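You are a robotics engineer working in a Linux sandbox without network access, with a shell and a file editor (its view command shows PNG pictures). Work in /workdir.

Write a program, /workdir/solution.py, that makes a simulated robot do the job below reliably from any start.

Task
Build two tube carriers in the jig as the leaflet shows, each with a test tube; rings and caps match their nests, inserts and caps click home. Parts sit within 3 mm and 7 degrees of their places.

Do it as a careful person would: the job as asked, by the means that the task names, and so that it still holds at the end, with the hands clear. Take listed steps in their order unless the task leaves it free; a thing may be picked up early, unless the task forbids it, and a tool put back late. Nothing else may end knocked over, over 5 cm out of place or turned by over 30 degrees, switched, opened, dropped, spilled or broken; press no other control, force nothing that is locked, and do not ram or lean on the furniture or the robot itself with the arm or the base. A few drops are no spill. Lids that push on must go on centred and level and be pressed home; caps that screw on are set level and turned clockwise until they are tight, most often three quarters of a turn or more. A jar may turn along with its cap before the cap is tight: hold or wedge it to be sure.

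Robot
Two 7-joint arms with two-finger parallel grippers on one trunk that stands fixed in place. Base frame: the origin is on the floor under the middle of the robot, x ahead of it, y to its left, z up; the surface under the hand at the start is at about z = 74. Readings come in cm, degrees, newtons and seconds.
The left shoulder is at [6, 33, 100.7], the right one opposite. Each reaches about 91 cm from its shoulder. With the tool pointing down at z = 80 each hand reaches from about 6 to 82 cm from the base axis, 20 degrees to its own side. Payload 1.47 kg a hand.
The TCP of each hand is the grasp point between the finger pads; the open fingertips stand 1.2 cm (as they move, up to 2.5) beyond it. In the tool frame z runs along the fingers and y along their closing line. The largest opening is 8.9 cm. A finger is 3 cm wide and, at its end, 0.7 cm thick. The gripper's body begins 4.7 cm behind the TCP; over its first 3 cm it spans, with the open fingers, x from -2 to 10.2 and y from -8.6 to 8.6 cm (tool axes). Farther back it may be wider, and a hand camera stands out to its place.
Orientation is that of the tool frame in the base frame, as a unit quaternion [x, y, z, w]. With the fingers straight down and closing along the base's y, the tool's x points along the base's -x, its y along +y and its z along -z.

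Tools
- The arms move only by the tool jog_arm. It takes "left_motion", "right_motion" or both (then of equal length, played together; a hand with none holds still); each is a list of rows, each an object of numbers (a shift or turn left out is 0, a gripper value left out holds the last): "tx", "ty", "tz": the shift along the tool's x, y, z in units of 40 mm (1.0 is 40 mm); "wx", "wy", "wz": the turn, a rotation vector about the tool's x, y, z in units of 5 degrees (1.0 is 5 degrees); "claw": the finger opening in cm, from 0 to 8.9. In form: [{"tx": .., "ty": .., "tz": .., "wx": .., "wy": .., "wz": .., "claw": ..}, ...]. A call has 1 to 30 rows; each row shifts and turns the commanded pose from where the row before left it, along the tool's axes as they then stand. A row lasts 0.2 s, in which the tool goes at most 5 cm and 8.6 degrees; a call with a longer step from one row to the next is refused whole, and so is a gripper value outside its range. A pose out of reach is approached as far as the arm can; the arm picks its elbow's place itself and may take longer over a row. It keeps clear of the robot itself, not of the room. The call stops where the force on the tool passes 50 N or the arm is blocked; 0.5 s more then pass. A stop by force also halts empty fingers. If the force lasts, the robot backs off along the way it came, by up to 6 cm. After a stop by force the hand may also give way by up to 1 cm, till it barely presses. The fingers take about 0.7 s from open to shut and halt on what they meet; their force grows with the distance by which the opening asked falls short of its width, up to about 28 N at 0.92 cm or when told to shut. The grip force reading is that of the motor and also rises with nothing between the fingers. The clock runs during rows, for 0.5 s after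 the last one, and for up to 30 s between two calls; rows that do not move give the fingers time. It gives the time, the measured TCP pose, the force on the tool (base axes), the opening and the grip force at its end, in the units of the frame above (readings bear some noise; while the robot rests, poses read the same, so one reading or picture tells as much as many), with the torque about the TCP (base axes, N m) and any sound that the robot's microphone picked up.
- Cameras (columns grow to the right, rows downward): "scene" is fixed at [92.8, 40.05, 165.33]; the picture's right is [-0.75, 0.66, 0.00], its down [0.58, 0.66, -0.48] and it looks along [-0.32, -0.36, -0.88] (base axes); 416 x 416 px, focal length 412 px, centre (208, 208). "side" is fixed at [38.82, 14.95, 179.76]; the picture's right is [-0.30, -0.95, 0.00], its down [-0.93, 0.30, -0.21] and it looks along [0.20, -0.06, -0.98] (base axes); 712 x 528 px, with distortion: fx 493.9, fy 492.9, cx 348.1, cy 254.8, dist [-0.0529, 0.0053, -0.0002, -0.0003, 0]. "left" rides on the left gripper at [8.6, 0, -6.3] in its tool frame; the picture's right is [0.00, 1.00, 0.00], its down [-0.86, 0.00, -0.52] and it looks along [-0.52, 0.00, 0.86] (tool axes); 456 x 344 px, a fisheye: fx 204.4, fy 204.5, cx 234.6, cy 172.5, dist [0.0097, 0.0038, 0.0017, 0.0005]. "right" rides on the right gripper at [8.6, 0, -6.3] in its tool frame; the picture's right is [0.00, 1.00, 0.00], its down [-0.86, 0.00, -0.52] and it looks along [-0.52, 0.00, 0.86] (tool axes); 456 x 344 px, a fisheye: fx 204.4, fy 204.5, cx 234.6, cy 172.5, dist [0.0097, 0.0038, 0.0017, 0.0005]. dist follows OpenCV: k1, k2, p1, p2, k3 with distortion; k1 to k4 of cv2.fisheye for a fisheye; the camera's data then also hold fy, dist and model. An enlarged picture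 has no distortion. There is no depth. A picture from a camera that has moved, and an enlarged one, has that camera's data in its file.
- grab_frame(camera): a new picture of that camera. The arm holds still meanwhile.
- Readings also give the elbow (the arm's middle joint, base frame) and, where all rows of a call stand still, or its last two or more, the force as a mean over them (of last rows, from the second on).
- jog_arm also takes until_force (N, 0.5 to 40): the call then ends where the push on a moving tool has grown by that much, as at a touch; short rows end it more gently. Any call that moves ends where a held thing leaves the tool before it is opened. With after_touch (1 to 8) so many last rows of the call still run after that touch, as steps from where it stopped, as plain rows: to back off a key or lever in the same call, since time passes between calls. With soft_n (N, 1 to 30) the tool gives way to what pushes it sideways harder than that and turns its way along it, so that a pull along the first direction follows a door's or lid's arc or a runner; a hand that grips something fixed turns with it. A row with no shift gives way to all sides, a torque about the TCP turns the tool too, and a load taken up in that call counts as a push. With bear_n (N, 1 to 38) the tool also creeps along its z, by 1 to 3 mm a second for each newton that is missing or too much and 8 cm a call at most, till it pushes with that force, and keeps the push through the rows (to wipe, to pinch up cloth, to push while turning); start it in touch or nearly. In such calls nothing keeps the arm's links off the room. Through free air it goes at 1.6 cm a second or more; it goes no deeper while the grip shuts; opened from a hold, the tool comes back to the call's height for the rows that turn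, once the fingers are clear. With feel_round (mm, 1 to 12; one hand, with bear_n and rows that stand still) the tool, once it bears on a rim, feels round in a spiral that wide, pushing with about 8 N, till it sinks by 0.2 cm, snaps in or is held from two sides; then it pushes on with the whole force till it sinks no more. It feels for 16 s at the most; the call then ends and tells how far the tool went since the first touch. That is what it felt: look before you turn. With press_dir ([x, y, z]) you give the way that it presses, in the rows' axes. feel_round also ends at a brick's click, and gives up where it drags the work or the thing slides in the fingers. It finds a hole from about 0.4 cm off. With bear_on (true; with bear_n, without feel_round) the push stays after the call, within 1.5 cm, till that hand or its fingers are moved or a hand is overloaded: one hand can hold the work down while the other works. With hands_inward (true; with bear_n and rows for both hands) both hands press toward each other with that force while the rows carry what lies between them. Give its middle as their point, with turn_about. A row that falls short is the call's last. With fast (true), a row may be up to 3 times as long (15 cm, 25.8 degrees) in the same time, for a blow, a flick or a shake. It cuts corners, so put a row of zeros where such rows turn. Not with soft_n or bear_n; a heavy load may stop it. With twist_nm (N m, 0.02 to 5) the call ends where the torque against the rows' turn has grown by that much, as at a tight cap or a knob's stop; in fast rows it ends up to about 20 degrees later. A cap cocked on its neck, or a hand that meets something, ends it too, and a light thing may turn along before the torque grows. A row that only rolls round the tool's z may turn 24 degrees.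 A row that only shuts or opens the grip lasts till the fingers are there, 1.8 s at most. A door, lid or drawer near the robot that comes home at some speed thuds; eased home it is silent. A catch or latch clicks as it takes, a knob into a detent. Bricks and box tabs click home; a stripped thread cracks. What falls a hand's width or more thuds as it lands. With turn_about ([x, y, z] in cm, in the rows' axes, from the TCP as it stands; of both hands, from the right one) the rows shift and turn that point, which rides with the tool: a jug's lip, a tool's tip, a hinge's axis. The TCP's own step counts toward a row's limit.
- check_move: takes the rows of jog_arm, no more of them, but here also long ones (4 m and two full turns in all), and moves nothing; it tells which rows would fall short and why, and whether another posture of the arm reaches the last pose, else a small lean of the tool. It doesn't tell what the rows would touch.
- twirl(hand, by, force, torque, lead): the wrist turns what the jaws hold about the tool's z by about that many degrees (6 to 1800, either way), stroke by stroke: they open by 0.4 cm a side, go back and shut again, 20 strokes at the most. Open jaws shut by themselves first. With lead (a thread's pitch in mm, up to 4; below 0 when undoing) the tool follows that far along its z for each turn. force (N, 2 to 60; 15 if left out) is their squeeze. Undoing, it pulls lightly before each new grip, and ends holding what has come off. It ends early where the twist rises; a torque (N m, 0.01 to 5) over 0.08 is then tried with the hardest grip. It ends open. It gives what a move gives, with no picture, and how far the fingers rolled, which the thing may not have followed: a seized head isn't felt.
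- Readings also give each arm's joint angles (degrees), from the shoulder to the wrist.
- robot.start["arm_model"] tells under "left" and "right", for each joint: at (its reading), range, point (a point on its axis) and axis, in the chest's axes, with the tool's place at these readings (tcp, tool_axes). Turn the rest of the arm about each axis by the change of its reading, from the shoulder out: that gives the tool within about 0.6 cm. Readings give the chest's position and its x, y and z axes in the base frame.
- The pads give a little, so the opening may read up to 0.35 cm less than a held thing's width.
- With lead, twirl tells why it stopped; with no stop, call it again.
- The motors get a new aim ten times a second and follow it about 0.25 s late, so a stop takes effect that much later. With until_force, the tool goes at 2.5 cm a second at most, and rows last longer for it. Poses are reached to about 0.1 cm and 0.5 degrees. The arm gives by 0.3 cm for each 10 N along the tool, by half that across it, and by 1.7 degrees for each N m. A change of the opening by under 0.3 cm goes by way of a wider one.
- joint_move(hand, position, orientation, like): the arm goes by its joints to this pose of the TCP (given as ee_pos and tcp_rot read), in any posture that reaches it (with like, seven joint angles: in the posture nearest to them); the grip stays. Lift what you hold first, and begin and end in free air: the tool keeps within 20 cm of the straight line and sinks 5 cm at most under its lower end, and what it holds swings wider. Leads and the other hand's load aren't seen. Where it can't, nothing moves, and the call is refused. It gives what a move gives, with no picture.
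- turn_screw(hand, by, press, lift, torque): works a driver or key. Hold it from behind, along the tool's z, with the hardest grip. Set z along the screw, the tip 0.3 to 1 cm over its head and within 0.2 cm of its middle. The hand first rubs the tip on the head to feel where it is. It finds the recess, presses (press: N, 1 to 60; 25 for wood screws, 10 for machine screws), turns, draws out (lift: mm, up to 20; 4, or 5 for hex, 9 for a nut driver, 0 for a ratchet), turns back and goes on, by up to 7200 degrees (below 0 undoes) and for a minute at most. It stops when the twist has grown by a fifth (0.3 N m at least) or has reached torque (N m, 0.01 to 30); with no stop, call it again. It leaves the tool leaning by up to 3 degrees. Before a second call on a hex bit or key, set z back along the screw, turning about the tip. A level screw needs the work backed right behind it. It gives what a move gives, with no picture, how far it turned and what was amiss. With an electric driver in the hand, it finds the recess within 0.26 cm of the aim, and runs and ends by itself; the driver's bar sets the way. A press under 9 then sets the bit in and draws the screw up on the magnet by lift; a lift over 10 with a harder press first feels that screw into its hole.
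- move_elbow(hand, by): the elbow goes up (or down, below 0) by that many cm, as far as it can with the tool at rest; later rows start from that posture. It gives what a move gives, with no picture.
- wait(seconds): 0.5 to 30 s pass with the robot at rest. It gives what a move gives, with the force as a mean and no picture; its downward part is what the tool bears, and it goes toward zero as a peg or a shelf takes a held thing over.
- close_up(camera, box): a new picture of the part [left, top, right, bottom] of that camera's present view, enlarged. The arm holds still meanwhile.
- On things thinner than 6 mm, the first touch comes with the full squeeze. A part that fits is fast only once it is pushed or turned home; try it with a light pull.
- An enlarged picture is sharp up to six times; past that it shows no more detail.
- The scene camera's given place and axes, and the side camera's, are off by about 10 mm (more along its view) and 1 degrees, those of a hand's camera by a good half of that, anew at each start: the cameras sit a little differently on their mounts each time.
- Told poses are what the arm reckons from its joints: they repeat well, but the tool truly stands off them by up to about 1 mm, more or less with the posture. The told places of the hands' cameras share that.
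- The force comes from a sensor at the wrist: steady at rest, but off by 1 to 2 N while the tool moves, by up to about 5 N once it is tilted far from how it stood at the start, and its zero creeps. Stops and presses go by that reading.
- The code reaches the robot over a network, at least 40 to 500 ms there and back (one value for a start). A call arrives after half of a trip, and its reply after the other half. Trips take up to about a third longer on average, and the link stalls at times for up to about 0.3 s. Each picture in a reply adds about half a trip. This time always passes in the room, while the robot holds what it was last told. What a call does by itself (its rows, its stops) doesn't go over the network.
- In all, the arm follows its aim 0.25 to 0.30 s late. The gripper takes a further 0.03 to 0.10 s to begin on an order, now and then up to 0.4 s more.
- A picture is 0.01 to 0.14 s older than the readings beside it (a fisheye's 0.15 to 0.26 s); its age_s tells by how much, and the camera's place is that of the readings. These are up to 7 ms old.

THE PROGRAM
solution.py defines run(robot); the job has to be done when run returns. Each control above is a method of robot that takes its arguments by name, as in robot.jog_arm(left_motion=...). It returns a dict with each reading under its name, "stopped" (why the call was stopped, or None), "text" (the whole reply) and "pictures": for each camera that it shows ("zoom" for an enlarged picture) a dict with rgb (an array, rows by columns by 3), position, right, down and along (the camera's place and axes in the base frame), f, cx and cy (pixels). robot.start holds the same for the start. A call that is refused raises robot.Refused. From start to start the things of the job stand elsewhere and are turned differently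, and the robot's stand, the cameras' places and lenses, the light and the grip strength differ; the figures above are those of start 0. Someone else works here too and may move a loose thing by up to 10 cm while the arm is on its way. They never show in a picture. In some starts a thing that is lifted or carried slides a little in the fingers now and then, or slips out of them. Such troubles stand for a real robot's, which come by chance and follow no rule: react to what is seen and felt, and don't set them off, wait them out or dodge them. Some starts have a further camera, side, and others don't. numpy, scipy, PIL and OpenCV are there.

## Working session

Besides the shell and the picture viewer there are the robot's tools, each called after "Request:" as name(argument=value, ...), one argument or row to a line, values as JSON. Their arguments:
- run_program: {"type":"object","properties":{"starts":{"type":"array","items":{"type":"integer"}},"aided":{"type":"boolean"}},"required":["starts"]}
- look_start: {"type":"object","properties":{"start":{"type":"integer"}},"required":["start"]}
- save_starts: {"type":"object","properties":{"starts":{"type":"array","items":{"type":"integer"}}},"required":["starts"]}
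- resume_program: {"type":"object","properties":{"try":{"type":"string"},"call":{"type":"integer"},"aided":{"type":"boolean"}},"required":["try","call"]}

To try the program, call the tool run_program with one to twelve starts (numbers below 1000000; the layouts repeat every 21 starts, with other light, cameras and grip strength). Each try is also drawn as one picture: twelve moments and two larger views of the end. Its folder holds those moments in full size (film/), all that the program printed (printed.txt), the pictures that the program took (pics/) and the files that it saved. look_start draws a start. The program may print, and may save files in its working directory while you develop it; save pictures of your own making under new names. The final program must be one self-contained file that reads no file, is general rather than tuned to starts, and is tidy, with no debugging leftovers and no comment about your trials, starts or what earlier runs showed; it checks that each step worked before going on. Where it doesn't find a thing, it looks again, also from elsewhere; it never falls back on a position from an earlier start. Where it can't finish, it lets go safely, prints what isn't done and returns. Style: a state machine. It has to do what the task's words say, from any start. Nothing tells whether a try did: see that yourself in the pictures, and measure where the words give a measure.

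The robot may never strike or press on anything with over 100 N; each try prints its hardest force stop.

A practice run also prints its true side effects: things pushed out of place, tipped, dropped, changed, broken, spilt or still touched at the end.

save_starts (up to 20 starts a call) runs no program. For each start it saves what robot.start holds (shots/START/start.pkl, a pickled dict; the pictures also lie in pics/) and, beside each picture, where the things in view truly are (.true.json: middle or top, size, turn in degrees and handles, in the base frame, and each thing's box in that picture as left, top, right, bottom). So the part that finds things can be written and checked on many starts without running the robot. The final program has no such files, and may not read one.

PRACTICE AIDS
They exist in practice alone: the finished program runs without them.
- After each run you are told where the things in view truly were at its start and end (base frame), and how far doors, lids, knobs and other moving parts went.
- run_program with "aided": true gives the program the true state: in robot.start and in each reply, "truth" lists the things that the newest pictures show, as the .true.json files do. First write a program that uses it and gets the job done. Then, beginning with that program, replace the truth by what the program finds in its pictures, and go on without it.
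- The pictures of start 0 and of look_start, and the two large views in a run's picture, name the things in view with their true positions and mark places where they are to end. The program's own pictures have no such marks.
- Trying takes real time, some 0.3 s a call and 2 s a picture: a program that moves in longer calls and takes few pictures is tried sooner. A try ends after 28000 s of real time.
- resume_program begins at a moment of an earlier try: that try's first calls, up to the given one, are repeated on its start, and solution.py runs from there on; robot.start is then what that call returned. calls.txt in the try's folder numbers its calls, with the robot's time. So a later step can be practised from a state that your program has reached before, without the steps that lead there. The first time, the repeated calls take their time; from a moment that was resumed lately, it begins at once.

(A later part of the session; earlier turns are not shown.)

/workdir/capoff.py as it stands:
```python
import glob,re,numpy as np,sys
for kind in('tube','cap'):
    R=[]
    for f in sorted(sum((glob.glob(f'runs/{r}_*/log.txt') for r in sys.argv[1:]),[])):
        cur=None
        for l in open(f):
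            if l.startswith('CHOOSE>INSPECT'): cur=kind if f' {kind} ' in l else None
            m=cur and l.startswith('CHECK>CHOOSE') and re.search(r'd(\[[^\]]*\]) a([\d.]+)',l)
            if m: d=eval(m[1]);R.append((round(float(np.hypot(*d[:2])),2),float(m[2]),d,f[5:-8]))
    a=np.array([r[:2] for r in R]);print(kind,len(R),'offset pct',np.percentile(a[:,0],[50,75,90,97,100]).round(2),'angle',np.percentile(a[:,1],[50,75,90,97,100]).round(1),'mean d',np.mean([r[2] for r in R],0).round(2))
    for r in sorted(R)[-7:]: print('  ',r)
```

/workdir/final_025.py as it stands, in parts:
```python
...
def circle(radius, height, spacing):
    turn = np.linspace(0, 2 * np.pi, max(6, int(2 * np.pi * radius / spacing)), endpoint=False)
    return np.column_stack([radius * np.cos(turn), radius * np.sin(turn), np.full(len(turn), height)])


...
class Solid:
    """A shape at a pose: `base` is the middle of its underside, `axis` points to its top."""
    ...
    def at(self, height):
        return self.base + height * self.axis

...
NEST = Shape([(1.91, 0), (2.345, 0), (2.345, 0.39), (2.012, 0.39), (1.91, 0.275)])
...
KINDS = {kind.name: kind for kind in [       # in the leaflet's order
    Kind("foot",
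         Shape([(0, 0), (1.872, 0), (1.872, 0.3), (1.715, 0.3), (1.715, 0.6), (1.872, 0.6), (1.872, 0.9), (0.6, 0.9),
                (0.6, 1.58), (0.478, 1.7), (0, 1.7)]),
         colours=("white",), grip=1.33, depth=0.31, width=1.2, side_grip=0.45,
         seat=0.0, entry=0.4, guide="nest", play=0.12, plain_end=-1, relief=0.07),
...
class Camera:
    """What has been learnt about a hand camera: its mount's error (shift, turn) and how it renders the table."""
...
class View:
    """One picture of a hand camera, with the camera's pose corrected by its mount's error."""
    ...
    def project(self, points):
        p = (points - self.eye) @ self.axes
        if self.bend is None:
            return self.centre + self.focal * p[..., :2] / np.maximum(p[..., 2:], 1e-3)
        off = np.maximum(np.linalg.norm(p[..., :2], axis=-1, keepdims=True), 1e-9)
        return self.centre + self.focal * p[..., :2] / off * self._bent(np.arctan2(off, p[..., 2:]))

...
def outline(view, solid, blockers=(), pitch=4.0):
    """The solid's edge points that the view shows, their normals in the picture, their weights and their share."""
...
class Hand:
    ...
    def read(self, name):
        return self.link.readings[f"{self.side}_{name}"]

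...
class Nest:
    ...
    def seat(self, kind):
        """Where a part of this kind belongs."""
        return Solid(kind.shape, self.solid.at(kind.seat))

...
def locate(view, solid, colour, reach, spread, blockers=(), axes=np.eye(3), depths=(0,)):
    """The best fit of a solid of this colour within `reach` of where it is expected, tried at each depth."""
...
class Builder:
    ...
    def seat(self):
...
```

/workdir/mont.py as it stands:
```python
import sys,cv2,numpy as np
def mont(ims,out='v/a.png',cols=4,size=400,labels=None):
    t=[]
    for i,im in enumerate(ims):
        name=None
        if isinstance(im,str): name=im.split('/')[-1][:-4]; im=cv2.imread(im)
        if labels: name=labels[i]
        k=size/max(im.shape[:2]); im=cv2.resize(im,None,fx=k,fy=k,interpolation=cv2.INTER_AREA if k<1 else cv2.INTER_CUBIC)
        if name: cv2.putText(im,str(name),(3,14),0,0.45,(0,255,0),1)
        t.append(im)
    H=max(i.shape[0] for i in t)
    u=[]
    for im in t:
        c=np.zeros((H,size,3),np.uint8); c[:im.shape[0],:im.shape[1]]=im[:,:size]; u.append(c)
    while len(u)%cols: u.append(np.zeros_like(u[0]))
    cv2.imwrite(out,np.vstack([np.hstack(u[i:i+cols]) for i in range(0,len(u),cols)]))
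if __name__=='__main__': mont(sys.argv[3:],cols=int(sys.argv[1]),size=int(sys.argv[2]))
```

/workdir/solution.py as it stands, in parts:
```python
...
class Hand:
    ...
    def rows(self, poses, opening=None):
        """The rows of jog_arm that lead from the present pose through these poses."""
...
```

```bash
cd /workdir; grep -n "CALIBRATE" runs/026_start1009/log.txt | cut -c1-260; python3 lg.py runs/026_start1009 | cut -c1-170 | tail -45; cat runs/025_start1009/pics/289_zoom.json; sed -n 1,140p src/55_search.py
```

```text
1:SURVEY>CALIBRATE t15 cpu15 j3 12  
2:CALIBRATE>SEARCH t90 cpu35 j3 57 [0.12,-0.03,-0.9][-0.59,0.17,0.12] [-0.44,-0.15,-1.02][0.42,-0.21,-0.01][46.3,11.51,75.7] [54.3,11.77,75.7] 
== runs/026_start1009
CHOOSE>INSPECT t149 white foot yellow left w1.2 cost 0.9 at [68.3,33.1,74.4] tw 0 tilt 0 op 1.5 put tw -0 tilt 0 
INSPECT>GRASP t154 o004 q0.60 v1.0 d[0.04,0.12,0.02] a0.0 
     {} rel [-0.22,-5.63,2.45] F [0.3,2.3,-1.1] w 0.0 the held thing left the tool; the commanded pose is now the measured one 
CARRY>LOOK_ROUND t165  
LOOK_ROUND>SEARCH t170  
  IDENT o005 foot at [39.8,15.2,75.0] -> q0.83 [40.1,15.4,75.0] [-0.01,0.51,-0.86] 
  SECOND o006 q1.06 [40.1,15.4,75.0] [0.01,0.5,-0.87] 
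SEARCH>CHOOSE t229 cpu141 j3 34 missing {} holders 2 
CHOOSE>INSPECT t229 white foot yellow right w3.7 cost 36.4 at [40.1,14.9,75.7] ax [0.0,0.5,-0.9] tw 30 tilt 0 op 1.5 put tw 95 tilt -60 nest False 
INSPECT>GRASP t250 o007 q0.95 v1.0 d[0.03,0.07,0.01] a1.2 
GRASP>CHOOSE t258  
CHOOSE>INSPECT t258 white foot yellow left w3.7 cost 36.1 at [40.2,14.9,75.7] ax [-0.0,0.5,-0.9] tw -21 tilt -32 op 1.5 put tw 48 tilt 35 nest False 
INSPECT>CHOOSE t278 o008 q0.91 v1.0 d[0.39,-0.33,0.07] a12.9 
CHOOSE>INSPECT t278 white foot yellow left w3.7 cost 29.4 at [40.1,15.4,75.8] ax [-0.1,0.3,-1.0] tw -10 tilt -42 op 1.5 put tw 48 tilt 33 nest False 
INSPECT>CHOOSE t295 o009 q1.06 v1.0 d[0.1,-0.01,0.03] a8.4 
CHOOSE>INSPECT t295 white foot yellow left w3.7 cost 28.0 at [40.1,15.5,75.8] ax [-0.1,0.2,-1.0] tw -21 tilt -52 op 1.5 put tw 48 tilt 28 nest False 
INSPECT>GRASP t303 o010 q1.08 v1.0 d[0.01,-0.0,0.01] a7.4 
CARRY>SET_DOWN t314  
     {'until_force': 3} err [3.18,-28.57,-0.09] F [0.2,-0.2,0.5] w 3.68 TOUCH10 
SET_DOWN>CHOOSE t319  
CHOOSE>INSPECT t319 white foot yellow left w3.7 cost 12.1 at [40.8,-12.1,75.9] ax [-1.0,0.1,0.0] tw -130 tilt 0 op 1.5 put tw 0 tilt -59 nest False 
INSPECT>GRASP t338 o011 q0.76 v1.0 d[0.25,-0.01,0.02] a0.2 
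CARRY>SET_DOWN t349  
     {'until_force': 3} err [3.47,-5.16,-0.68] F [-0.4,0.0,0.6] w 3.68 TOUCH11 
SET_DOWN>CHOOSE t354  
CHOOSE>INSPECT t697 yellow cap yellow left w1.7 cost 0.0 at [43.9,-2.8,74.0] tw 0 tilt 0 op 1.5 put tw -0 tilt 0 
INSPECT>GRASP t708 o048 q0.94 v1.0 d[-0.05,0.09,-0.02] a0.0 
ALIGN>SEAT t717 o049 q0.86 v0.8 d[0.1,-0.0,-0.04] a0.3 | q0.72 v0.8 d[0.15,0.01,0.01] a0.7 
     {'until_force': 10} rel [0.08,0.1,1.49] F [0.1,0.3,0.3] w 1.64  
     {'until_force': 7} rel [-0.04,0.02,0.95] F [0.3,0.4,2.1] w 1.64 TOUCH7 
     {'bear_n': 10, 'feel_round': 3} rel [0.18,-0.08,0.9] F [0.3,0.9,8.7] w 1.64  {'the left tool went since the first touch': [-0.13, 0.23, 0.0], 'txt': ['the left tool 
     {'until_force': 7} rel [-0.08,-0.04,0.85] F [0.4,0.1,1.4] w 1.68 TOUCH5 
SEAT>CARRY t742  
ALIGN>CARRY t746 o050 q0.82 v0.8 d[0.08,-0.03,-0.03] a6.0 | q0.70 v0.7 d[0.03,-0.01,0.0] a0.6 
ALIGN>SEAT t748 o051 q0.82 v1.0 d[0.01,0.03,0.02] a0.5 | q0.71 v0.8 d[0.02,-0.02,0.0] a0.5 
     {'until_force': 10} rel [-0.09,0.05,1.58] F [0.2,-0.0,0.2] w 1.68  
     {'until_force': 7} rel [-0.02,0.07,-0.04] F [0.6,-0.6,1.2] w 1.68 TOUCH12 {'heard': 'snap'}
CHECK>CHOOSE t757 o052 q0.81 v1.0 d[-0.01,0.14,-0.02] a1.3 
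feel 1 postures 5 | FINISH>DONE t769 cpu0 j3 3  
{"position": [54.17, 7.53, 97.4], "right": [-0.463, -0.8864, 0.0005], "down": [-0.7643, 0.3994, 0.5062], "along": [-0.449, 0.234, -0.8624], "f": 1256.8, "cx": 263.9, "cy": 154.2, "age_s": 0.213}# ---------------------------------------------------------------- finding things

CLEAR, SURE, LIKELY, FAIR, POSSIBLE = 0.66, 0.56, 0.45, 0.35, 0.28        # qualities of fits
WIDE = (7, 5, 3.5, 2.5, 1.6, 1.2, 1.0, 1.0)      # search widths for a fit from a rough guess


def colour_share(view, solid, colour, blockers=()):
    """The share of the solid's surface in view that has this colour."""
    if solid.shape.clear and abs(solid.axis @ unit(view.eye - solid.middle)) > 0.9:
        colour = "shaded white"       # the label is seen from within
    points = solid.faces(view.eye, 0.25)
    points = points[view.shows(points, blockers)]
    return float(view.coloured(view.project(points), colour).mean()) if len(points) else 0.0


def colour_match(view, solid, colour, blockers=()):
    """A factor on a fit's quality for its colour. Steel mirrors its surroundings over much of its surface."""
    return min(1.0, colour_share(view, solid, colour, blockers) / (0.45 if colour == "steel" else 0.7))


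def standing_out(view, solid):
    """The share of the solid's surroundings in the picture whose colour differs from that of its surface."""
    if solid.shape.clear and abs(solid.axis[2]) > 0.7:
        return 1.0
    surface = view.project(solid.faces(view.eye, 0.15 if solid.shape.clear else 0.25))
    hull = cv2.convexHull((surface if solid.shape.clear else view.project(solid.skin())).astype(np.float32))[:, 0]
    around = np.vstack([np.linspace(a, b, int(np.linalg.norm(b - a)) + 1) for a, b in zip(hull, np.roll(hull, -1, 0))])
    around += unit(around - hull.mean(0)) * 0.35 / view.pixel_size(solid.middle)
    mirroring = view.coloured(surface, "table")
    own = np.median(view.tints(surface if mirroring.mean() > 0.75 else surface[~mirroring]), axis=1)
    leeway = [0.06 + 0.4 * abs(own[0] - 0.1), 0.15, 0.08 + 2 * abs(own[0] - 0.22)]
    return float((abs(np.transpose(view.tints(around)) - own) > leeway).any(1).mean())


def smoothness(view, solid, blockers=()):
    """The share of the solid's surface that shows no edges but its own. Print has a low one."""
    points, pixel = solid.faces(view.eye, 0.13), view.pixel_size(solid.middle)
    pixels, own = view.project(points[view.shows(points, blockers)]), view.project(solid.edges(view.eye, 0.08)[0])
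    pixels = pixels[cdist(pixels, own).min(1) > max(0.15 / pixel, 3)]
    if len(pixels) < 10:
        return 1.0
    steps = [np.subtract(*(view.tints(pixels + side * way * 0.06 / pixel)[2] for side in (1, -1))) for way in np.eye(2)]
    return float((np.hypot(*steps) < 0.2).mean())


def likeness(view, solid, blockers):
    """A factor on a fit's quality for how much the picture shows a thing of its own there."""
    return (0.4 + 0.6 * standing_out(view, solid)) * min(1.0, smoothness(view, solid, blockers) / 0.85) ** 1.5


def locate(view, solid, colour, reach, spread, blockers=(), axes=np.eye(3), depths=(0,)):
    """The best fit of a solid of this colour within `reach` of where it is expected, tried at each depth."""
    best, ray = Fit(solid, 0.0, 0.0, np.eye(3)), unit(solid.middle - view.eye)
    for depth in depths:
        for _, guess in slide(view, solid.moved(depth * ray), reach, blockers, 2):
            fit = refine(view, guess, spread, blockers, axes)
            fit.quality *= colour_match(view, fit.solid, colour, blockers)
            best = max(best, fit, key=lambda f: f.quality)
    return best


def locate_held(view, hand, expected, colour):
    """The fit of a part between the fingers, where it may have slid or swung."""
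    colour = "shaded white" if colour == "white" else colour
    best = locate(view, expected, colour, 0.35, [0.12, 0.15, 0.08, 0.5, 2, 0.5], axes=hand.axes)
    if best.quality > CLEAR:
        return best
    best.quality += 0.06
    pads, across = hand.point + (tip_depth(hand.opening) - 0.4) * hand.axes[:, 2], hand.axes[:, 1]
    for swing, sag in itertools.product(range(-40, 41, 10), (0, 0.5, 1.0)):
        swung = expected.turned(Rotation.from_rotvec(np.radians(swing) * across), pads).moved(-sag * UP)
        for _, guess in slide(view, swung, 1.5):
            if abs((guess.middle - hand.point) @ across) < 0.45:
                fit = refine(view, guess, [0.3, 0.15, 0.4, 0.5, 8, 0.5], axes=hand.axes, widths=WIDE)
                fit.quality *= min(colour_match(view, fit.solid, colour), fit.in_view / 0.4)
                best = max(best, fit, key=lambda f: f.quality)
    return best


def hollowness(view, kind, solid):
    """How much darker the middle of the solid's plain end looks than its rim, or None if that end is turned away."""
    end = solid.middle + solid.axis * kind.plain_end * solid.shape.height / 2
    if unit(view.eye - end) @ solid.axis * kind.plain_end < 0.25:
        return None
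    frame, radius = frame_about(solid.axis, level(0)), solid.shape.radius
    rings = [end + circle(share * radius, 0, 0.05) @ frame.T for share in (0.45, 0.91)]
    rings = [ring[view.shows(ring)] for ring in rings]
    if min(map(len, rings)) < 10:
        return None
    middle, rim = (np.mean(view.tints(view.project(ring))[2]) for ring in rings)
    return float(rim - middle)


def tinge(view, solid, blockers=()):
    """How much pinker and lighter than its surroundings a clear solid's round end looks, or None if it is hidden."""
    points = np.array([solid.at(height) for height in np.arange(0.4, 1.6, 0.08)])
    points, across = points[view.shows(points, blockers)], unit(np.cross(solid.axis, view.eye - solid.middle))
    if len(points) < 5:
        return None
    aside = solid.shape.radius * across
    inside, outside = (np.mean([view.tints(view.project(points + share * aside)) for share in shares], axis=0)
                       for shares in ((-0.55, 0, 0.55), (-1.55, -1.4, 1.4, 1.55)))
    _, green, light = np.median(inside - outside, axis=1)
    return float(0.05 * np.clip(light, -0.2, 0.5) - green)


def reversed_solid(solid):
    """The solid turned end for end about its core."""
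    return Solid(solid.shape, solid.at(2 * solid.shape.core), -solid.axis)


def trust(view, kind, solid, blockers=()):
    """A factor on a fit's quality for whether the picture bears out which end of the part is which."""
    if solid.shape.clear and solid.axis[2] < 0.9:
        own, other = tinge(view, solid, blockers), tinge(view, reversed_solid(solid), blockers)
        if own is None:
            return 0.6 if other and other > 0.04 else 0.9
        return 0.5 if other and other > own else float(np.clip(0.5 + 12 * own, 0.5, 1.25))
    hollow = hollowness(view, kind, solid)
    return 1.0 if hollow is None else 1.1 if hollow < kind.relief else 0.6


def edge_length(view, solid):
    return solid.edges(view.eye, 0.1)[2].sum() * 0.1


def evidence(view, fit):
    """A measure for comparing unlike poses: accounting for more edges counts, and so does standing upright."""
    return fit.quality * np.sqrt(edge_length(view, fit.solid)) * (1.08 if fit.solid.axis[2] > 0.995 else 1.0)


def rough_matches(view, bench, kind, colour, place):
    """(score, solid) for the poses near the place that match the picture, best first. Of a tube, the label counts."""
    shape = kind.shape.label or kind.shape
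    floor, leans = bench.floor(place), np.arange(0, 91 if kind.symmetric or kind.shape.label else 181, 18)
    heights = np.arange(max(floor - 0.6 * (floor > TABLE + 1), place[2] - 3.5), place[2] + 2.5, 1.4)
    axes = [np.cos(lean) * UP + np.sin(lean) * level(heading) for lean in np.radians(leans)
            for heading in np.linspace(0, 360, int(19 * np.sin(lean)) + 1, endpoint=False)]
    matches = []
    for axis, height in itertools.product(axes, heights):
```

```bash
cd /workdir; cat > rp.py <<'E'
import json,sys,cv2,numpy as np,glob
exec(open('final_025.py').read())
from mont import mont
def load(f,cam):
    p=json.load(open(f[:-4]+'.json'));p['rgb']=cv2.imread(f)[:,:,::-1].copy();return View(p,cam)
cam=Camera(np.array([0.12,-0.03,-0.9,*np.radians([-0.59,0.17,0.12])]))
im=cv2.imread('runs/025_start1009/pics/313_zoom.png')[:,:,::-1];cam.table_colour=np.median(im[:100].reshape(-1,3),0)
nest=Nest('yellow',Solid(NEST,np.array([46.3,11.51,75.7])))
ims=[]
for n in (289,296,304,311,313,315):
    v=load(f'runs/025_start1009/pics/{n}_zoom.png',cam);k=KINDS['cap'];seat=nest.seat(k)
    f=locate(v,seat,'yellow',0.6,[.2,.2,.05,2,2,0])
    ins=locate(v,nest.seat(KINDS['insert']),'red',0.6,[.2,.2,.05,.2,.2,0],[f.solid,nest.seat(KINDS['body'])])
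    tube=locate(v,nest.seat(KINDS['tube']),'white',0.6,[.2,.2,.05,2,2,0],[f.solid,ins.solid])
    print(n,'eye',v.eye.round(1),'cap q%.2f'%f.quality,(f.solid.middle-seat.middle).round(2),np.degrees(f.solid.axis[:2]).round(1),'ins q%.2f'%ins.quality,(ins.solid.base-nest.solid.base).round(2),'tube q%.2f'%tube.quality,(tube.solid.at(7.1)-nest.solid.base).round(2),np.degrees(tube.solid.axis[:2]).round(1))
    im=v.rgb[:,:,::-1].copy()
    for s,b in((f.solid,()),(ins.solid,[f.solid])):
        for q in v.project(outline(v,s,b,6)[0]): cv2.circle(im,tuple(int(c) for c in np.round(q*16)),12,(0,255,0),-1,cv2.LINE_AA,4)
    ims.append(im)
mont(ims,cols=3,size=440)
E
python3 rp.py
```

```text
289 eye [54.5  7.2 98.2] cap q0.83 [ 0.37 -0.1  -0.01] [ 5.  -1.9] ins q0.62 [-0.1   0.07  1.78] tube q0.81 [0.07 0.   9.15] [-0.8  0.7]
296 eye [54.4  7.5 98.3] cap q0.85 [ 0.38  0.11 -0.01] [4.9 0.3] ins q0.60 [-0.1   0.03  1.79] tube q0.73 [0.07 0.21 9.17] [0.2 2. ]
304 eye [54.5  7.5 98.3] cap q0.84 [ 0.39  0.09 -0.02] [5.  0.1] ins q0.61 [-0.08  0.02  1.79] tube q0.73 [0.09 0.18 9.17] [0.3 1.7]
311 eye [54.4  7.5 98.2] cap q0.83 [ 0.27  0.27 -0.05] [4.5 1. ] ins q0.63 [-0.1   0.04  1.79] tube q0.78 [0.07 0.32 9.16] [0.8 2.7]
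313 eye [53.9  1.4 99.3] cap q0.69 [ 0.29  0.27 -0.03] [2.9 1.1] ins q0.51 [-0.13  0.02  1.76] tube q0.65 [0.09 0.27 9.15] [1.5 2.3]
315 eye [60.8 15.4 99.2] cap q0.71 [ 0.26  0.14 -0.  ] [0.2 0.8] ins q0.61 [-0.14  0.01  1.74] tube q0.82 [0.28 0.19 9.15] [1.6 0.8]
```

View /workdir/v/a.png

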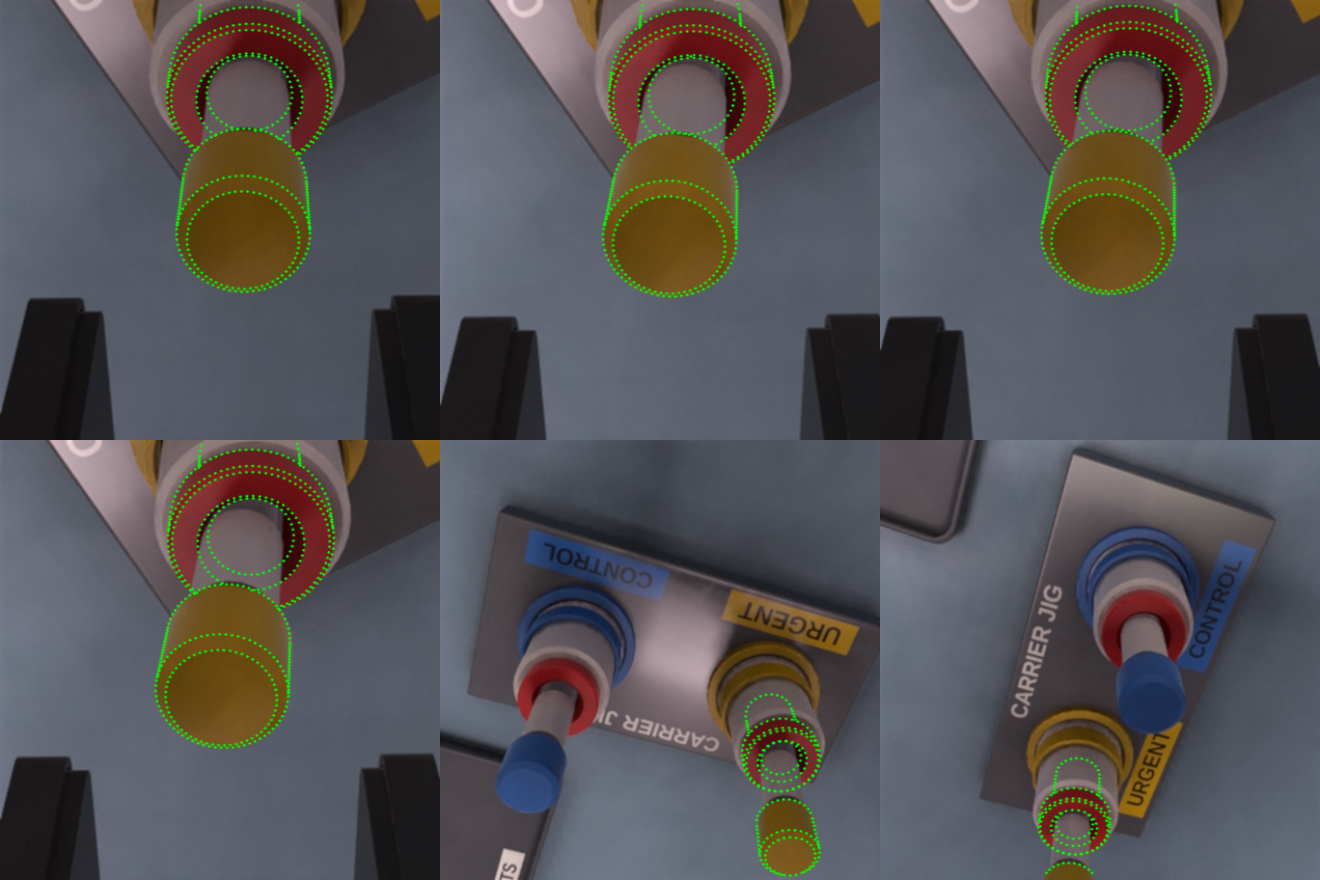

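```bash
cd /workdir; grep -n "def grip_pose" -A14 src/60_plan.py; grep -n "def is_placed" -A10 src/*.py | cut -c1-170; grep -n "def sighting" -A16 src/*.py | cut -c1-170; python3 capoff.py 022 024
cat > exp_head.py <<'E'
import numpy as np
from scipy.spatial.transform import Rotation
UP=np.array([0,0,1.])
class X:
    def __init__(s,robot,side='left'): s.r=robot;s.side=side;s.rd=robot.wait(seconds=0.5)
    @property
    def p(s): return np.array(s.rd[s.side+'_ee_pos'])
    @property
    def R(s): return Rotation.from_quat(s.rd[s.side+'_tcp_rot']).as_matrix()
    def jog(s,rows,**k):
        s.rd=s.r.jog_arm(**{s.side+'_motion':rows},**k)
        print('   jog',s.p.round(2),'F',s.rd[s.side+'_contact_force'],'T',s.rd[s.side+'_torque'],'w',s.rd[s.side+'_width'],s.rd['stopped'] or '',s.rd.get('heard') or '')
    def move(s,way=(0,0,0),turn=(0,0,0),n=None,**k):
        way=np.array(way,float);turn=np.array(turn,float);R=s.R;n=n or int(max(np.linalg.norm(way)/1.5,np.linalg.norm(turn)/7))+2;rows=[]
        for i in range(n):
            a=way/n@R/4;b=turn/n@R/5;rows.append(dict(zip(('tx','ty','tz','wx','wy','wz'),map(float,[*a,*b]))));R=Rotation.from_rotvec(np.radians(turn/n)).as_matrix()@R
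        s.jog(rows,**k)
    def grip(s,w): s.jog([{'claw':w}])
    def truth(s,tag=''):
        t=s.r.grab_frame(camera='scene')['truth'];t=t['things'] if isinstance(t,dict) else t
        out={}
        for x in t:
            if np.hypot(x['centre'][0]-46.2,x['centre'][1]-11.5)<1.5: out[x['name']]=x
        print(tag,' | '.join(f"{k.split()[-1]} {x['centre']} t{x.get('tilt')}" for k,x in out.items()))
        return out
E
cat exp_head.py > solution.py; cat >> solution.py <<'E'
def run(robot):
    x=X(robot);print(x.p,x.R.round(2));t=x.truth('start');print(t['test tube cap'])
    x.r.wait(seconds=10);x.truth('later')
E
```

```text
71:def grip_pose(point, depth, heading, tilt, width, aside=0.0, lean=0.0):
72-    """The pose whose pads reach `depth` past the point, with the point amid the pads' stretch at its height.
73-
74-    Depth and height count along a line that leans toward the heading by `lean`.
75-    """
76-    back, _, down = tool_axes(heading, -lean).T
77-    slant, way = np.radians(max(abs(tilt + lean), 0.01)), 1 if tilt + lean >= 0 else -1
78-    ahead = (min(depth / np.tan(slant), 2 * PAD * np.cos(slant)) - min(depth * np.tan(slant), 3)) / 2
79-    corner = point + depth * down + (way * ahead + aside) * back
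80-    return Pose(corner - tool_axes(heading, tilt) @ [way * PAD, 0, tip_depth(width)], heading, tilt)
81-
82-
83-@dataclass
84-class Pinch:
85-    """A way for the pads to meet a part. One that is not `square` only serves to move the part as it lies."""
src/55_search.py:317:def is_placed(kind, solid, seat):
src/55_search.py-318-    """Whether the solid is in its seat or, if it has yet to click, just above it."""
src/55_search.py-319-    upright = angle_between(solid.axis, seat.axis) < (8 if kind.sways else 5)
src/55_search.py-320-    central = apart(solid.middle, seat.middle) < (0.6 if kind.sways else 0.42)
src/55_search.py-321-    return upright and central and -0.23 < solid.middle[2] - seat.middle[2] < (0.8 if kind.clicks else 0.3)
src/55_search.py-322-
src/55_search.py-323-
src/55_search.py-324-def overlap(shape, middle, solid, tolerance=0.3):
src/55_search.py-325-    """Whether a shape with this middle would take up the solid's place."""
src/55_search.py-326-    along = np.clip((middle - solid.base) @ solid.axis, 0, solid.shape.height)
src/55_search.py-327-    return apart(middle, solid.at(along)) < shape.radius + solid.shape.radius - tolerance
src/55_search.py:309:def sighting(views, bench, thing):
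src/55_search.py-310-    """The solid of the part or the nest as the views show it about where it is believed to be, or None."""
src/55_search.py-311-    blockers = bench.blockers(thing.solid.middle, thing)
src/55_search.py-312-    fits = [locate(view, thing.solid, thing.colour, 0.7, [0.3, 0.3, 0.1, 2, 2, 0], blockers) for view in views]
src/55_search.py-313-    best = max(fits, key=lambda fit: fit.quality, default=None)
src/55_search.py-314-    return best.solid if best and best.quality > LIKELY else None
src/55_search.py-315-
src/55_search.py-316-
src/55_search.py-317-def is_placed(kind, solid, seat):
src/55_search.py-318-    """Whether the solid is in its seat or, if it has yet to click, just above it."""
src/55_search.py-319-    upright = angle_between(solid.axis, seat.axis) < (8 if kind.sways else 5)
src/55_search.py-320-    central = apart(solid.middle, seat.middle) < (0.6 if kind.sways else 0.42)
src/55_search.py-321-    return upright and central and -0.23 < solid.middle[2] - seat.middle[2] < (0.8 if kind.clicks else 0.3)
src/55_search.py-322-
src/55_search.py-323-
src/55_search.py-324-def overlap(shape, middle, solid, tolerance=0.3):
src/55_search.py-325-    """Whether a shape with this middle would take up the solid's place."""
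tube 40 offset pct [0.09 0.12 0.16 0.17 0.26] angle [0.5 0.6 0.7 0.8 1.2] mean d [-0.01  0.    0.04]
   (0.15, 0.2, [-0.15, 0.01, 0.06], '024_start54')
   (0.15, 0.5, [-0.1, 0.11, 0.03], '022_start52')
   (0.16, 0.5, [-0.16, 0.04, 0.07], '024_start53')
   (0.16, 0.5, [-0.1, -0.12, 0.04], '022_start49')
   (0.16, 0.7, [0.16, 0.03, 0.01], '022_start52')
   (0.17, 0.6, [-0.16, 0.05, 0.04], '024_start55')
   (0.26, 0.6, [0.14, -0.22, 0.04], '022_start42')
cap 40 offset pct [0.1  0.13 0.16 0.24 0.27] angle [0.5 0.7 0.8 0.9 0.9] mean d [ 0.02 -0.   -0.01]
   (0.15, 0.7, [0.13, 0.08, -0.01], '022_start45')
   (0.16, 0.0, [-0.09, 0.13, -0.01], '024_start62')
   (0.16, 0.5, [0.05, 0.15, 0.02], '024_start58')
   (0.17, 0.5, [0.17, 0.04, -0.03], '024_start65')
   (0.18, 0.3, [-0.15, 0.1, -0.01], '024_start78')
   (0.25, 0.2, [0.25, -0.0, 0.07], '022_start42')
   (0.27, 0.6, [0.01, -0.27, 0.03], '022_start47')
```

Request:
resume_program(
  try="runs/025_start1009",
  call=252,
  aided=true,
)

```text
start 1009: the program ran to its end; ended at 591 s after 4 calls; force stops 0; side effects: none; picture: runs/027_start1009/film.png
truly, at the start (base frame, cm): carrier jig middle [50.2, 11.4, 75.0], turned 2.0 degrees; carrier foot middle [59.6, 28.6, 75.3], turned -156.0 degrees; ballast ring middle [43.0, 2.7, 74.4], turned -160.0 degrees; carrier body middle [69.9, 54.7, 75.8], turned 69.0 degrees; marker ring middle [64.2, -21.8, 74.9], turned 11.0 degrees; empty test tube middle [65.7, -2.9, 77.8], turned 176.0 degrees; carrier foot middle [68.3, 32.9, 75.3], turned 165.0 degrees; ballast ring middle [87.0, 38.5, 74.4], turned 143.0 degrees; carrier body middle [66.1, 47.7, 75.8], turned -19.0 degrees; marker ring middle [71.0, -36.4, 74.5], turned 35.0 degrees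; empty test tube middle [72.3, 0.7, 77.8], turned 8.0 degrees; carrier insert middle [57.0, -18.5, 76.2], turned -171.0 degrees; test tube cap middle [43.8, -2.9, 74.8], turned 18.0 degrees; carrier insert middle [81.0, -23.2, 75.8], turned -164.0 degrees; test tube cap middle [51.7, -31.5, 74.8], turned 169.0 degrees; ring and tube tray middle [62.5, -15.5, 75.4], turned -90.0 degrees
truly, at the end (base frame, cm): carrier jig middle [50.2, 11.4, 75.0], turned 2.0 degrees; carrier foot middle [54.2, 11.8, 76.5], turned -174.0 degrees; ballast ring middle [54.2, 11.8, 77.0], turned -179.0 degrees; carrier body middle [46.2, 11.6, 78.4], turned 17.0 degrees; marker ring middle [46.2, 11.5, 77.1], turned 57.0 degrees; empty test tube middle [46.4, 11.5, 81.5], turned 175.0 degrees; carrier foot middle [46.2, 11.5, 76.5], turned 134.0 degrees; ballast ring middle [46.2, 11.6, 77.0], turned 107.0 degrees; carrier body middle [54.2, 11.8, 78.4], turned -55.0 degrees; marker ring middle [54.2, 11.8, 77.1], turned 81.0 degrees; empty test tube middle [54.2, 11.9, 81.5], turned 12.0 degrees; carrier insert middle [46.2, 11.5, 79.2], turned -92.0 degrees; test tube cap middle [46.7, 11.3, 85.0], turned 38.0 degrees; carrier insert middle [54.2, 11.8, 79.2], turned -129.0 degrees; test tube cap middle [54.2, 11.9, 85.0], turned -154.0 degrees; carrier parts tray middle [62.5, 29.5, 74.5], turned -90.0 degrees
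[46.59 11.47 90.89] [[ 0.89 -0.46  0.01]
 [-0.46 -0.89 -0.01]
 [ 0.01  0.   -1.  ]]
start body [46.2, 11.6, 78.4] t0 | ring [46.2, 11.5, 77.1] t0 | tube [46.4, 11.5, 81.5] t6 | foot [46.2, 11.5, 76.5] t0 | ring [46.2, 11.6, 77.0] t0 | insert [46.2, 11.5, 79.2] t0 | cap [46.7, 11.3, 85.0] t6
{'name': 'test tube cap', 'centre': [46.7, 11.3, 85.0], 'size': [1.8, 1.8, 1.6], 'yaw': 38.0, 'tilt': 6, 'foot_top_z': [84.1, 85.9]}
later body [46.2, 11.6, 78.4] t0 | ring [46.2, 11.5, 77.1] t0 | tube [46.4, 11.5, 81.5] t6 | foot [46.2, 11.5, 76.5] t0 | ring [46.2, 11.6, 77.0] t0 | insert [46.2, 11.5, 79.2] t0 | cap [46.7, 11.3, 85.0] t6
```

```bash
cd /workdir; cat exp_head.py > solution.py; cat >> solution.py <<'E'
def run(robot):
    x=X(robot);x.truth('start')
    cap=np.array([46.7,11.32,85.0]);seat=np.array([46.22,11.52,85.0])
    x.move([*(cap-x.p)[:2],0]);x.move([0,0,85.0-0.47+2.55-x.p[2]],until_force=4);x.truth('down')
    x.grip(0);x.truth('gripped')
    lean=(cap-seat);u=lean/np.linalg.norm(lean);turn=np.cross(u,UP)*6
    pivot=np.array([*seat[:2],80.0])
    for i in range(3):
        r=Rotation.from_rotvec(np.radians(turn/3));x.move(pivot+r.apply(x.p-pivot)-x.p,turn/3,n=3);x.truth('turn%d'%i)
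    x.grip(2.7);x.truth('open');x.move([0,0,3]);x.truth('up')
    x.r.close_up(camera='left',box=[180,80,290,190])
E
```

```text
(no output)
```

Request:
resume_program(
  try="runs/025_start1009",
  call=252,
  aided=true,
)

```text
start 1009: the program ran to its end; ended at 593 s after 18 calls; force stops 0; side effects: none; picture: runs/028_start1009/film.png
truly, at the start (base frame, cm): carrier jig middle [50.2, 11.4, 75.0], turned 2.0 degrees; carrier foot middle [59.6, 28.6, 75.3], turned -156.0 degrees; ballast ring middle [43.0, 2.7, 74.4], turned -160.0 degrees; carrier body middle [69.9, 54.7, 75.8], turned 69.0 degrees; marker ring middle [64.2, -21.8, 74.9], turned 11.0 degrees; empty test tube middle [65.7, -2.9, 77.8], turned 176.0 degrees; carrier foot middle [68.3, 32.9, 75.3], turned 165.0 degrees; ballast ring middle [87.0, 38.5, 74.4], turned 143.0 degrees; carrier body middle [66.1, 47.7, 75.8], turned -19.0 degrees; marker ring middle [71.0, -36.4, 74.5], turned 35.0 degrees; empty test tube middle [72.3, 0.7, 77.8], turned 8.0 degrees; carrier insert middle [57.0, -18.5, 76.2], turned -171.0 degrees; test tube cap middle [43.8, -2.9, 74.8], turned 18.0 degrees; carrier insert middle [81.0, -23.2, 75.8], turned -164.0 degrees; test tube cap middle [51.7, -31.5, 74.8], turned 169.0 degrees; ring and tube tray middle [62.5, -15.5, 75.4], turned -90.0 degrees
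truly, at the end (base frame, cm): carrier jig middle [50.2, 11.4, 75.0], turned 2.0 degrees; carrier foot middle [54.2, 11.8, 76.5], turned -174.0 degrees; carrier body middle [46.2, 11.6, 78.4], turned 17.0 degrees; marker ring middle [46.2, 11.5, 77.1], turned 57.0 degrees; empty test tube middle [46.2, 11.5, 81.5], turned 175.0 degrees; carrier foot middle [46.2, 11.5, 76.5], turned 134.0 degrees; carrier body middle [54.2, 11.8, 78.4], turned -55.0 degrees; marker ring middle [54.2, 11.8, 77.1], turned 81.0 degrees; empty test tube middle [54.2, 11.9, 81.5], turned 12.0 degrees; carrier insert middle [46.2, 11.5, 79.2], turned -92.0 degrees; test tube cap middle [46.2, 11.5, 85.0], turned 38.0 degrees; carrier insert middle [54.2, 11.8, 79.2], turned -129.0 degrees; test tube cap middle [54.2, 11.9, 85.0], turned -154.0 degrees; carrier parts tray middle [62.5, 29.5, 74.5], turned -90.0 degrees; ring and tube tray middle [62.5, -15.5, 75.4], turned -90.0 degrees; carrier leaflet middle [85.5, 7.0, 87.3], turned -90.0 degrees
start body [46.2, 11.6, 78.4] t0 | ring [46.2, 11.5, 77.1] t0 | tube [46.4, 11.5, 81.5] t6 | foot [46.2, 11.5, 76.5] t0 | insert [46.2, 11.5, 79.2] t0 | cap [46.7, 11.3, 85.0] t6
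   jog [46.71 11.31 90.9 ] F [-0.2, -0.2, 0.0] T [0.02, -0.03, 0.0] w 2.68  
   jog [46.7  11.29 87.1 ] F [-0.4, -0.3, 0.2] T [0.04, -0.06, 0.01] w 2.68  
down body [46.2, 11.6, 78.4] t0 | ring [46.2, 11.5, 77.1] t0 | tube [46.4, 11.5, 81.5] t6 | foot [46.2, 11.5, 76.5] t0 | insert [46.2, 11.5, 79.2] t0 | cap [46.7, 11.3, 85.0] t6
   jog [46.7  11.29 87.1 ] F [-0.4, -0.3, 0.0] T [0.04, -0.06, 0.01] w 1.68  
gripped body [46.2, 11.6, 78.4] t0 | ring [46.2, 11.5, 77.1] t0 | tube [46.4, 11.4, 81.5] t6 | foot [46.2, 11.5, 76.5] t0 | insert [46.2, 11.5, 79.2] t0 | cap [46.7, 11.3, 85.0] t6
   jog [46.48 11.34 87.11] F [-0.2, -0.4, 0.0] T [0.07, -0.04, 0.01] w 1.68  
turn0 body [46.2, 11.6, 78.4] t0 | ring [46.2, 11.5, 77.1] t0 | tube [46.3, 11.4, 81.5] t4 | foot [46.2, 11.5, 76.5] t0 | insert [46.2, 11.5, 79.2] t0 | cap [46.5, 11.3, 85.0] t4
   jog [46.18 11.42 87.1 ] F [-0.1, -0.2, 0.2] T [0.03, -0.02, 0.01] w 1.68  
turn1 body [46.2, 11.6, 78.4] t0 | ring [46.2, 11.5, 77.1] t0 | tube [46.2, 11.4, 81.5] t2 | foot [46.2, 11.5, 76.5] t0 | insert [46.2, 11.5, 79.2] t0 | cap [46.3, 11.4, 85.0] t2
   jog [46.01 11.55 87.14] F [0.1, -0.5, 0.0] T [0.07, 0.01, 0.01] w 1.68  
turn2 body [46.2, 11.6, 78.4] t0 | ring [46.2, 11.5, 77.1] t0 | tube [46.2, 11.5, 81.5] t0 | foot [46.2, 11.5, 76.5] t0 | insert [46.2, 11.5, 79.2] t0 | cap [46.2, 11.5, 85.0] t0
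   jog [46.01 11.57 87.14] F [-0.1, -0.4, 0.0] T [0.07, -0.03, 0.02] w 2.68  
open body [46.2, 11.6, 78.4] t0 | ring [46.2, 11.5, 77.1] t0 | tube [46.2, 11.5, 81.5] t0 | foot [46.2, 11.5, 76.5] t0 | insert [46.2, 11.5, 79.2] t0 | cap [46.2, 11.5, 85.0] t0
   jog [46.05 11.53 90.16] F [-0.2, -0.2, 0.1] T [0.03, -0.04, 0.02] w 2.68  
up body [46.2, 11.6, 78.4] t0 | ring [46.2, 11.5, 77.1] t0 | tube [46.2, 11.5, 81.5] t0 | foot [46.2, 11.5, 76.5] t0 | insert [46.2, 11.5, 79.2] t0 | cap [46.2, 11.5, 85.0] t0
```

```bash
cd /workdir; grep -n "def hover_pose" -A22 src/60_plan.py; grep -n "def put_pose" -A12 src/60_plan.py; grep -n "class Plan" -B1 -A16 src/60_plan.py; cat > capmiss.py <<'E'
import glob,re,sys,numpy as np
R=[]
for f in sorted(sum((glob.glob(f'runs/{r}_*/log.txt') for r in sys.argv[1:]),[])):
    cur=False;L=open(f).read().split('\n')
    for i,l in enumerate(L):
        if l.startswith('CHOOSE>INSPECT'): cur=' cap ' in l
        if cur and l.startswith('ALIGN>SEAT'):
            j=i+1
            while not L[j].startswith('SEAT>'): j+=1
            blk='\n'.join(L[i+1:j]);m=re.findall(r'q([\d.]+) v([\d.]+) d(\[[^\]]*\]) a([\d.]+)',l)
            k=j
            while k<len(L)-1 and not L[k].startswith(('CHECK>','ALIGN>')): k+=1
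            c=re.findall(r'd(\[[^\]]*\]) a([\d.]+)',L[k])
            print(f[5:-8],l.split()[4],'held',m[0][2],m[0][3],'tube q',*m[1],'FEEL' if 'feel_round' in blk else '',L[j].split()[0] if 'CHECK' not in L[j] else '',c[0] if L[k].startswith('CHECK') else '')
E
python3 capmiss.py 022 024 026
```

```text
178:def hover_pose(hand, bench, held, put, guide, lift):
179-    """A pose near the put pose and above it, from where the camera sees the guide past the held part."""
180-    boxes, obstacles = boxes_for(hand.opening, hand.opening, held), bench.obstacles()
181-    ahead, left = level(put.heading), level(put.heading + 90)
182-    best = np.inf, put.moved(lift * UP)
183-    for higher, forward, aside in itertools.product((0, 1.5, 3), np.arange(0, 4.1, 0.5), (0, -1.5, 1.5, -3, 3)):
184-        way = higher * UP + forward * ahead + aside * left
185-        pose, cost = put.moved(lift * UP + way), 0.05 * np.linalg.norm(way * [1, 1, 1.5]) + 0.03 * abs(aside)
186-        if cost < best[0] and hand.reaches(pose):
187-            eye = pose.point + pose.axes @ hand.lens_mount[0]
188-            points, _, weights = guide.edges(eye, 0.3)
189-            hidden = out_of_tool(held, pose.point, pose.axes).hides(points, eye)
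190-            for low, high in finger_boxes(hand.opening):
191-                hidden |= Block(pose.point, pose.axes, low, high).hides(points, eye)
192-            cost += weights @ hidden / weights.sum()
193-            if cost < best[0] and clearance(pose, boxes, obstacles, bench.limits) > 0.7:
194-                best = cost, pose
195-    return best[1]
196-
197-
198-def free_place(hands, bench, part, near, *but):
199-    """A new, bare spot for the part, near the point, that both hands reach and that leaves room for a hand."""
200-    obstacles = bench.obstacles(*but)[::5]
146:def put_pose(held, place, heading, tilt):
147-    """The pose that has the held solid's middle over the place and its lowest point at the place's height."""
148-    solid = out_of_tool(held, np.zeros(3), tool_axes(heading, tilt))
149-    return Pose(place - [*solid.middle[:2], solid.skin()[:, 2].min()], heading, tilt)
150-
151-
152-def best_put(hand, bench, part, held, width, place, tilt, nest=None, avoid=()):
153-    """(cost, pose) for the best way to put the held part at the place with this tilt."""
154-    best = np.inf, None
155-    if not LEAST_TILT < tilt < MOST_TILT:
156-        return best
157-    stack = [nest, *nest.parts.values()] if nest else []
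158-    others, boxes = bench.obstacles(part, *stack), boxes_for(width, min(width + RELEASE, 8.9))
213-@dataclass
214:class Plan:
215-    """One trip of a part: to its nest, or to a spot on the table from where it can be taken in a better way."""
216-
217-    cost: float
218-    hand: Hand
219-    part: Part
220-    nest: Nest
221-    grasp: Pose
222-    pinch: Pinch
223-    opening: float
224-    place: np.ndarray
225-    put: Pose
226-    to_nest: bool
227-
228-
229-def destinations(part, nest, spot, pose, pinch):
230-    """(cost, place, tool's tilt) for where a part taken in this way may go, and be better off there."""
022_start42 21 held [0.07,0.03,0.05] 0.7 tube q 0.83 0.8 [0.03,-0.01,0.01] 0.3   ('[0.0,0.01,0.04]', '0.4')
022_start42 8 held [-0.1,0.06,-0.04] 0.1 tube q 0.84 0.8 [0.26,-0.01,0.01] 0.5   ('[0.25,-0.0,0.07]', '0.2')
022_start43 28 held [0.16,0.13,-0.01] 0.2 tube q 0.74 0.8 [0.12,0.0,0.01] 0.1   ('[0.1,0.06,-0.03]', '0.9')
022_start43 54 held [0.03,-0.0,-0.02] 0.1 tube q 0.77 0.8 [0.14,-0.0,0.01] 0.6   ('[0.12,0.03,-0.04]', '0.5')
022_start45 12 held [0.05,0.08,-0.04] 0.2 tube q 0.66 0.8 [0.14,0.09,0.01] 0.2   ('[0.13,0.08,-0.01]', '0.7')
022_start45 26 held [-0.01,0.11,0.03] 0.7 tube q 0.80 0.8 [0.09,0.05,0.01] 0.1   ('[0.13,0.01,0.05]', '0.5')
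022_start46 47 held [0.06,0.03,-0.01] 0.2 tube q 0.75 0.8 [-0.07,-0.07,0.01] 0.1   ('[-0.01,-0.1,-0.0]', '0.2')
022_start46 43 held [0.02,0.04,0.06] 0.7 tube q 0.79 0.7 [0.05,-0.07,0.01] 0.3   ('[0.01,-0.12,-0.03]', '0.8')
022_start47 7 held [0.07,-0.08,0.02] 0.5 tube q 0.73 0.7 [0.01,-0.17,0.01] 0.1   ('[0.01,-0.27,0.03]', '0.6')
022_start47 10 held [0.01,-0.05,-0.15] 0.4 tube q 0.81 0.8 [0.01,0.03,0.01] 0.2   ('[-0.04,-0.06,-0.01]', '0.8')
022_start49 26 held [0.01,0.04,0.04] 0.3 tube q 0.75 0.7 [-0.06,-0.09,0.01] 0.3   ('[-0.06,-0.02,0.02]', '0.6')
022_start49 30 held [-0.01,-0.01,0.03] 0.3 tube q 0.76 0.8 [0.1,-0.01,0.01] 0.3   ('[0.09,0.03,-0.02]', '0.5')
022_start51 17 held [0.03,0.03,0.02] 0.2 tube q 0.76 0.8 [0.08,-0.02,0.01] 0.4   ('[0.07,-0.02,0.03]', '0.6')
022_start51 11 held [-0.04,0.03,0.07] 0.7 tube q 0.76 0.7 [-0.01,-0.0,0.01] 0.4   ('[0.06,-0.11,0.03]', '0.5')
022_start52 32 held [0.02,0.01,-0.0] 0.2 tube q 0.78 0.8 [0.16,0.07,0.01] 0.4   ('[0.08,0.0,-0.03]', '0.6')
022_start52 30 held [0.08,0.05,-0.02] 0.3 tube q 0.76 0.7 [-0.12,0.15,0.01] 0.4   ('[-0.04,0.09,0.0]', '0.5')
024_start53 15 held [0.05,-0.01,-0.07] 0.4 tube q 0.70 0.7 [-0.07,-0.15,0.01] 0.4   ('[-0.13,-0.01,-0.03]', '0.4')
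024_start53 20 held [0.09,0.13,-0.03] 0.4 tube q 0.77 0.8 [-0.07,-0.02,0.01] 0.5   ('[-0.09,-0.01,-0.03]', '0.5')
024_start54 20 held [-0.11,-0.05,0.1] 0.7 tube q 0.79 0.7 [-0.13,-0.05,0.01] 0.2   ('[0.06,-0.03,0.04]', '0.7')
024_start54 25 held [0.0,0.0,0.02] 0.5 tube q 0.83 0.7 [0.08,0.02,0.01] 0.2   ('[0.04,-0.03,0.03]', '0.7')
024_start55 53 held [0.07,0.05,-0.0] 0.2 tube q 0.76 0.8 [-0.15,0.03,0.01] 0.4   ('[-0.09,0.02,0.02]', '0.5')
024_start55 51 held [0.11,0.03,0.08] 0.6 tube q 0.76 0.8 [-0.08,0.05,0.01] 0.4   ('[-0.05,0.02,-0.02]', '0.4')
024_start56 36 held [0.06,0.08,0.03] 0.6 tube q 0.78 0.7 [-0.02,0.07,0.0] 0.3   ('[-0.09,0.1,-0.09]', '0.3')
024_start56 39 held [0.11,0.08,-0.06] 0.5 tube q 0.75 0.7 [-0.0,0.04,0.0] 0.3   ('[-0.05,-0.03,-0.03]', '0.5')
024_start58 43 held [0.06,0.01,0.04] 0.6 tube q 0.67 0.7 [0.02,0.04,0.0] 0.2   ('[0.06,0.03,0.01]', '0.7')
024_start58 47 held [0.05,0.05,0.06] 0.2 tube q 0.76 0.7 [0.1,0.13,0.01] 0.3 FEEL SEAT>CARRY 
024_start58 50 held [0.26,-0.07,-0.02] 1.9 tube q 0.68 0.7 [0.12,0.14,0.0] 0.2   ('[0.14,0.17,0.11]', '0.6')
024_start59 14 held [0.1,-0.13,0.04] 0.9 tube q 0.85 0.7 [0.05,0.11,0.01] 0.5   ('[-0.02,-0.05,-0.03]', '0.9')
024_start59 16 held [0.04,-0.12,0.11] 0.9 tube q 0.82 0.8 [0.16,-0.11,0.01] 0.4   ('[-0.04,-0.12,-0.0]', '0.9')
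024_start60 15 held [-0.03,-0.02,0.03] 0.4 tube q 0.79 0.8 [-0.07,-0.04,0.01] 0.3   ('[-0.06,0.0,0.0]', '0.5')
024_start60 13 held [0.04,0.01,0.11] 0.3 tube q 0.69 0.9 [-0.04,-0.02,0.01] 0.2   ('[-0.1,-0.02,0.01]', '0.2')
024_start61 25 held [-0.06,-0.03,-0.02] 0.7 tube q 0.72 0.8 [-0.04,0.01,0.01] 0.2   ('[-0.02,0.05,-0.1]', '0.5')
024_start61 23 held [-0.03,0.04,0.02] 0.7 tube q 0.70 0.8 [0.03,-0.08,0.01] 0.5   ('[0.03,-0.1,0.0]', '0.8')
024_start62 32 held [0.15,-0.03,-0.04] 0.3 tube q 0.80 0.7 [0.1,0.08,0.0] 0.3   ('[0.13,-0.02,-0.04]', '0.6')
024_start62 27 held [0.0,-0.0,-0.04] 0.6 tube q 0.65 0.8 [-0.23,0.06,0.0] 0.8   ('[-0.09,0.13,-0.01]', '0.0')
024_start65 13 held [0.03,0.01,0.04] 0.2 tube q 0.70 0.8 [0.14,0.01,0.01] 0.4   ('[0.17,0.04,-0.03]', '0.5')
024_start65 14 held [-0.03,-0.02,-0.0] 0.2 tube q 0.71 0.8 [0.06,-0.03,0.01] 0.5   ('[0.09,0.01,-0.02]', '0.5')
024_start69 27 held [0.04,-0.09,-0.07] 0.3 tube q 0.82 0.7 [-0.02,-0.04,0.0] 0.4   ('[-0.06,-0.02,-0.05]', '0.7')
024_start69 27 held [0.06,-0.07,0.03] 0.9 tube q 0.85 0.7 [-0.08,0.09,0.01] 0.5   ('[0.12,0.04,-0.03]', '0.6')
024_start78 34 held [0.01,-0.03,-0.04] 0.4 tube q 0.68 0.9 [0.01,0.07,0.01] 0.2   ('[0.02,0.05,-0.01]', '0.4')
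024_start78 78 held [-0.03,-0.08,0.12] 0.6 tube q 0.68 0.8 [-0.09,0.05,0.01] 0.4   ('[-0.15,0.1,-0.01]', '0.3')
026_start1009 32 held [0.04,-0.02,-0.03] 0.5 tube q 0.73 0.8 [0.06,-0.2,0.0] 0.9   ('[0.03,-0.15,-0.05]', '0.7')
026_start1009 -13 held [0.1,-0.0,-0.04] 0.3 tube q 0.72 0.8 [0.15,0.01,0.01] 0.7 FEEL SEAT>CARRY 
026_start1009 -10 held [0.01,0.03,0.02] 0.5 tube q 0.71 0.8 [0.02,-0.02,0.0] 0.5   ('[-0.01,0.14,-0.02]', '1.3')
```

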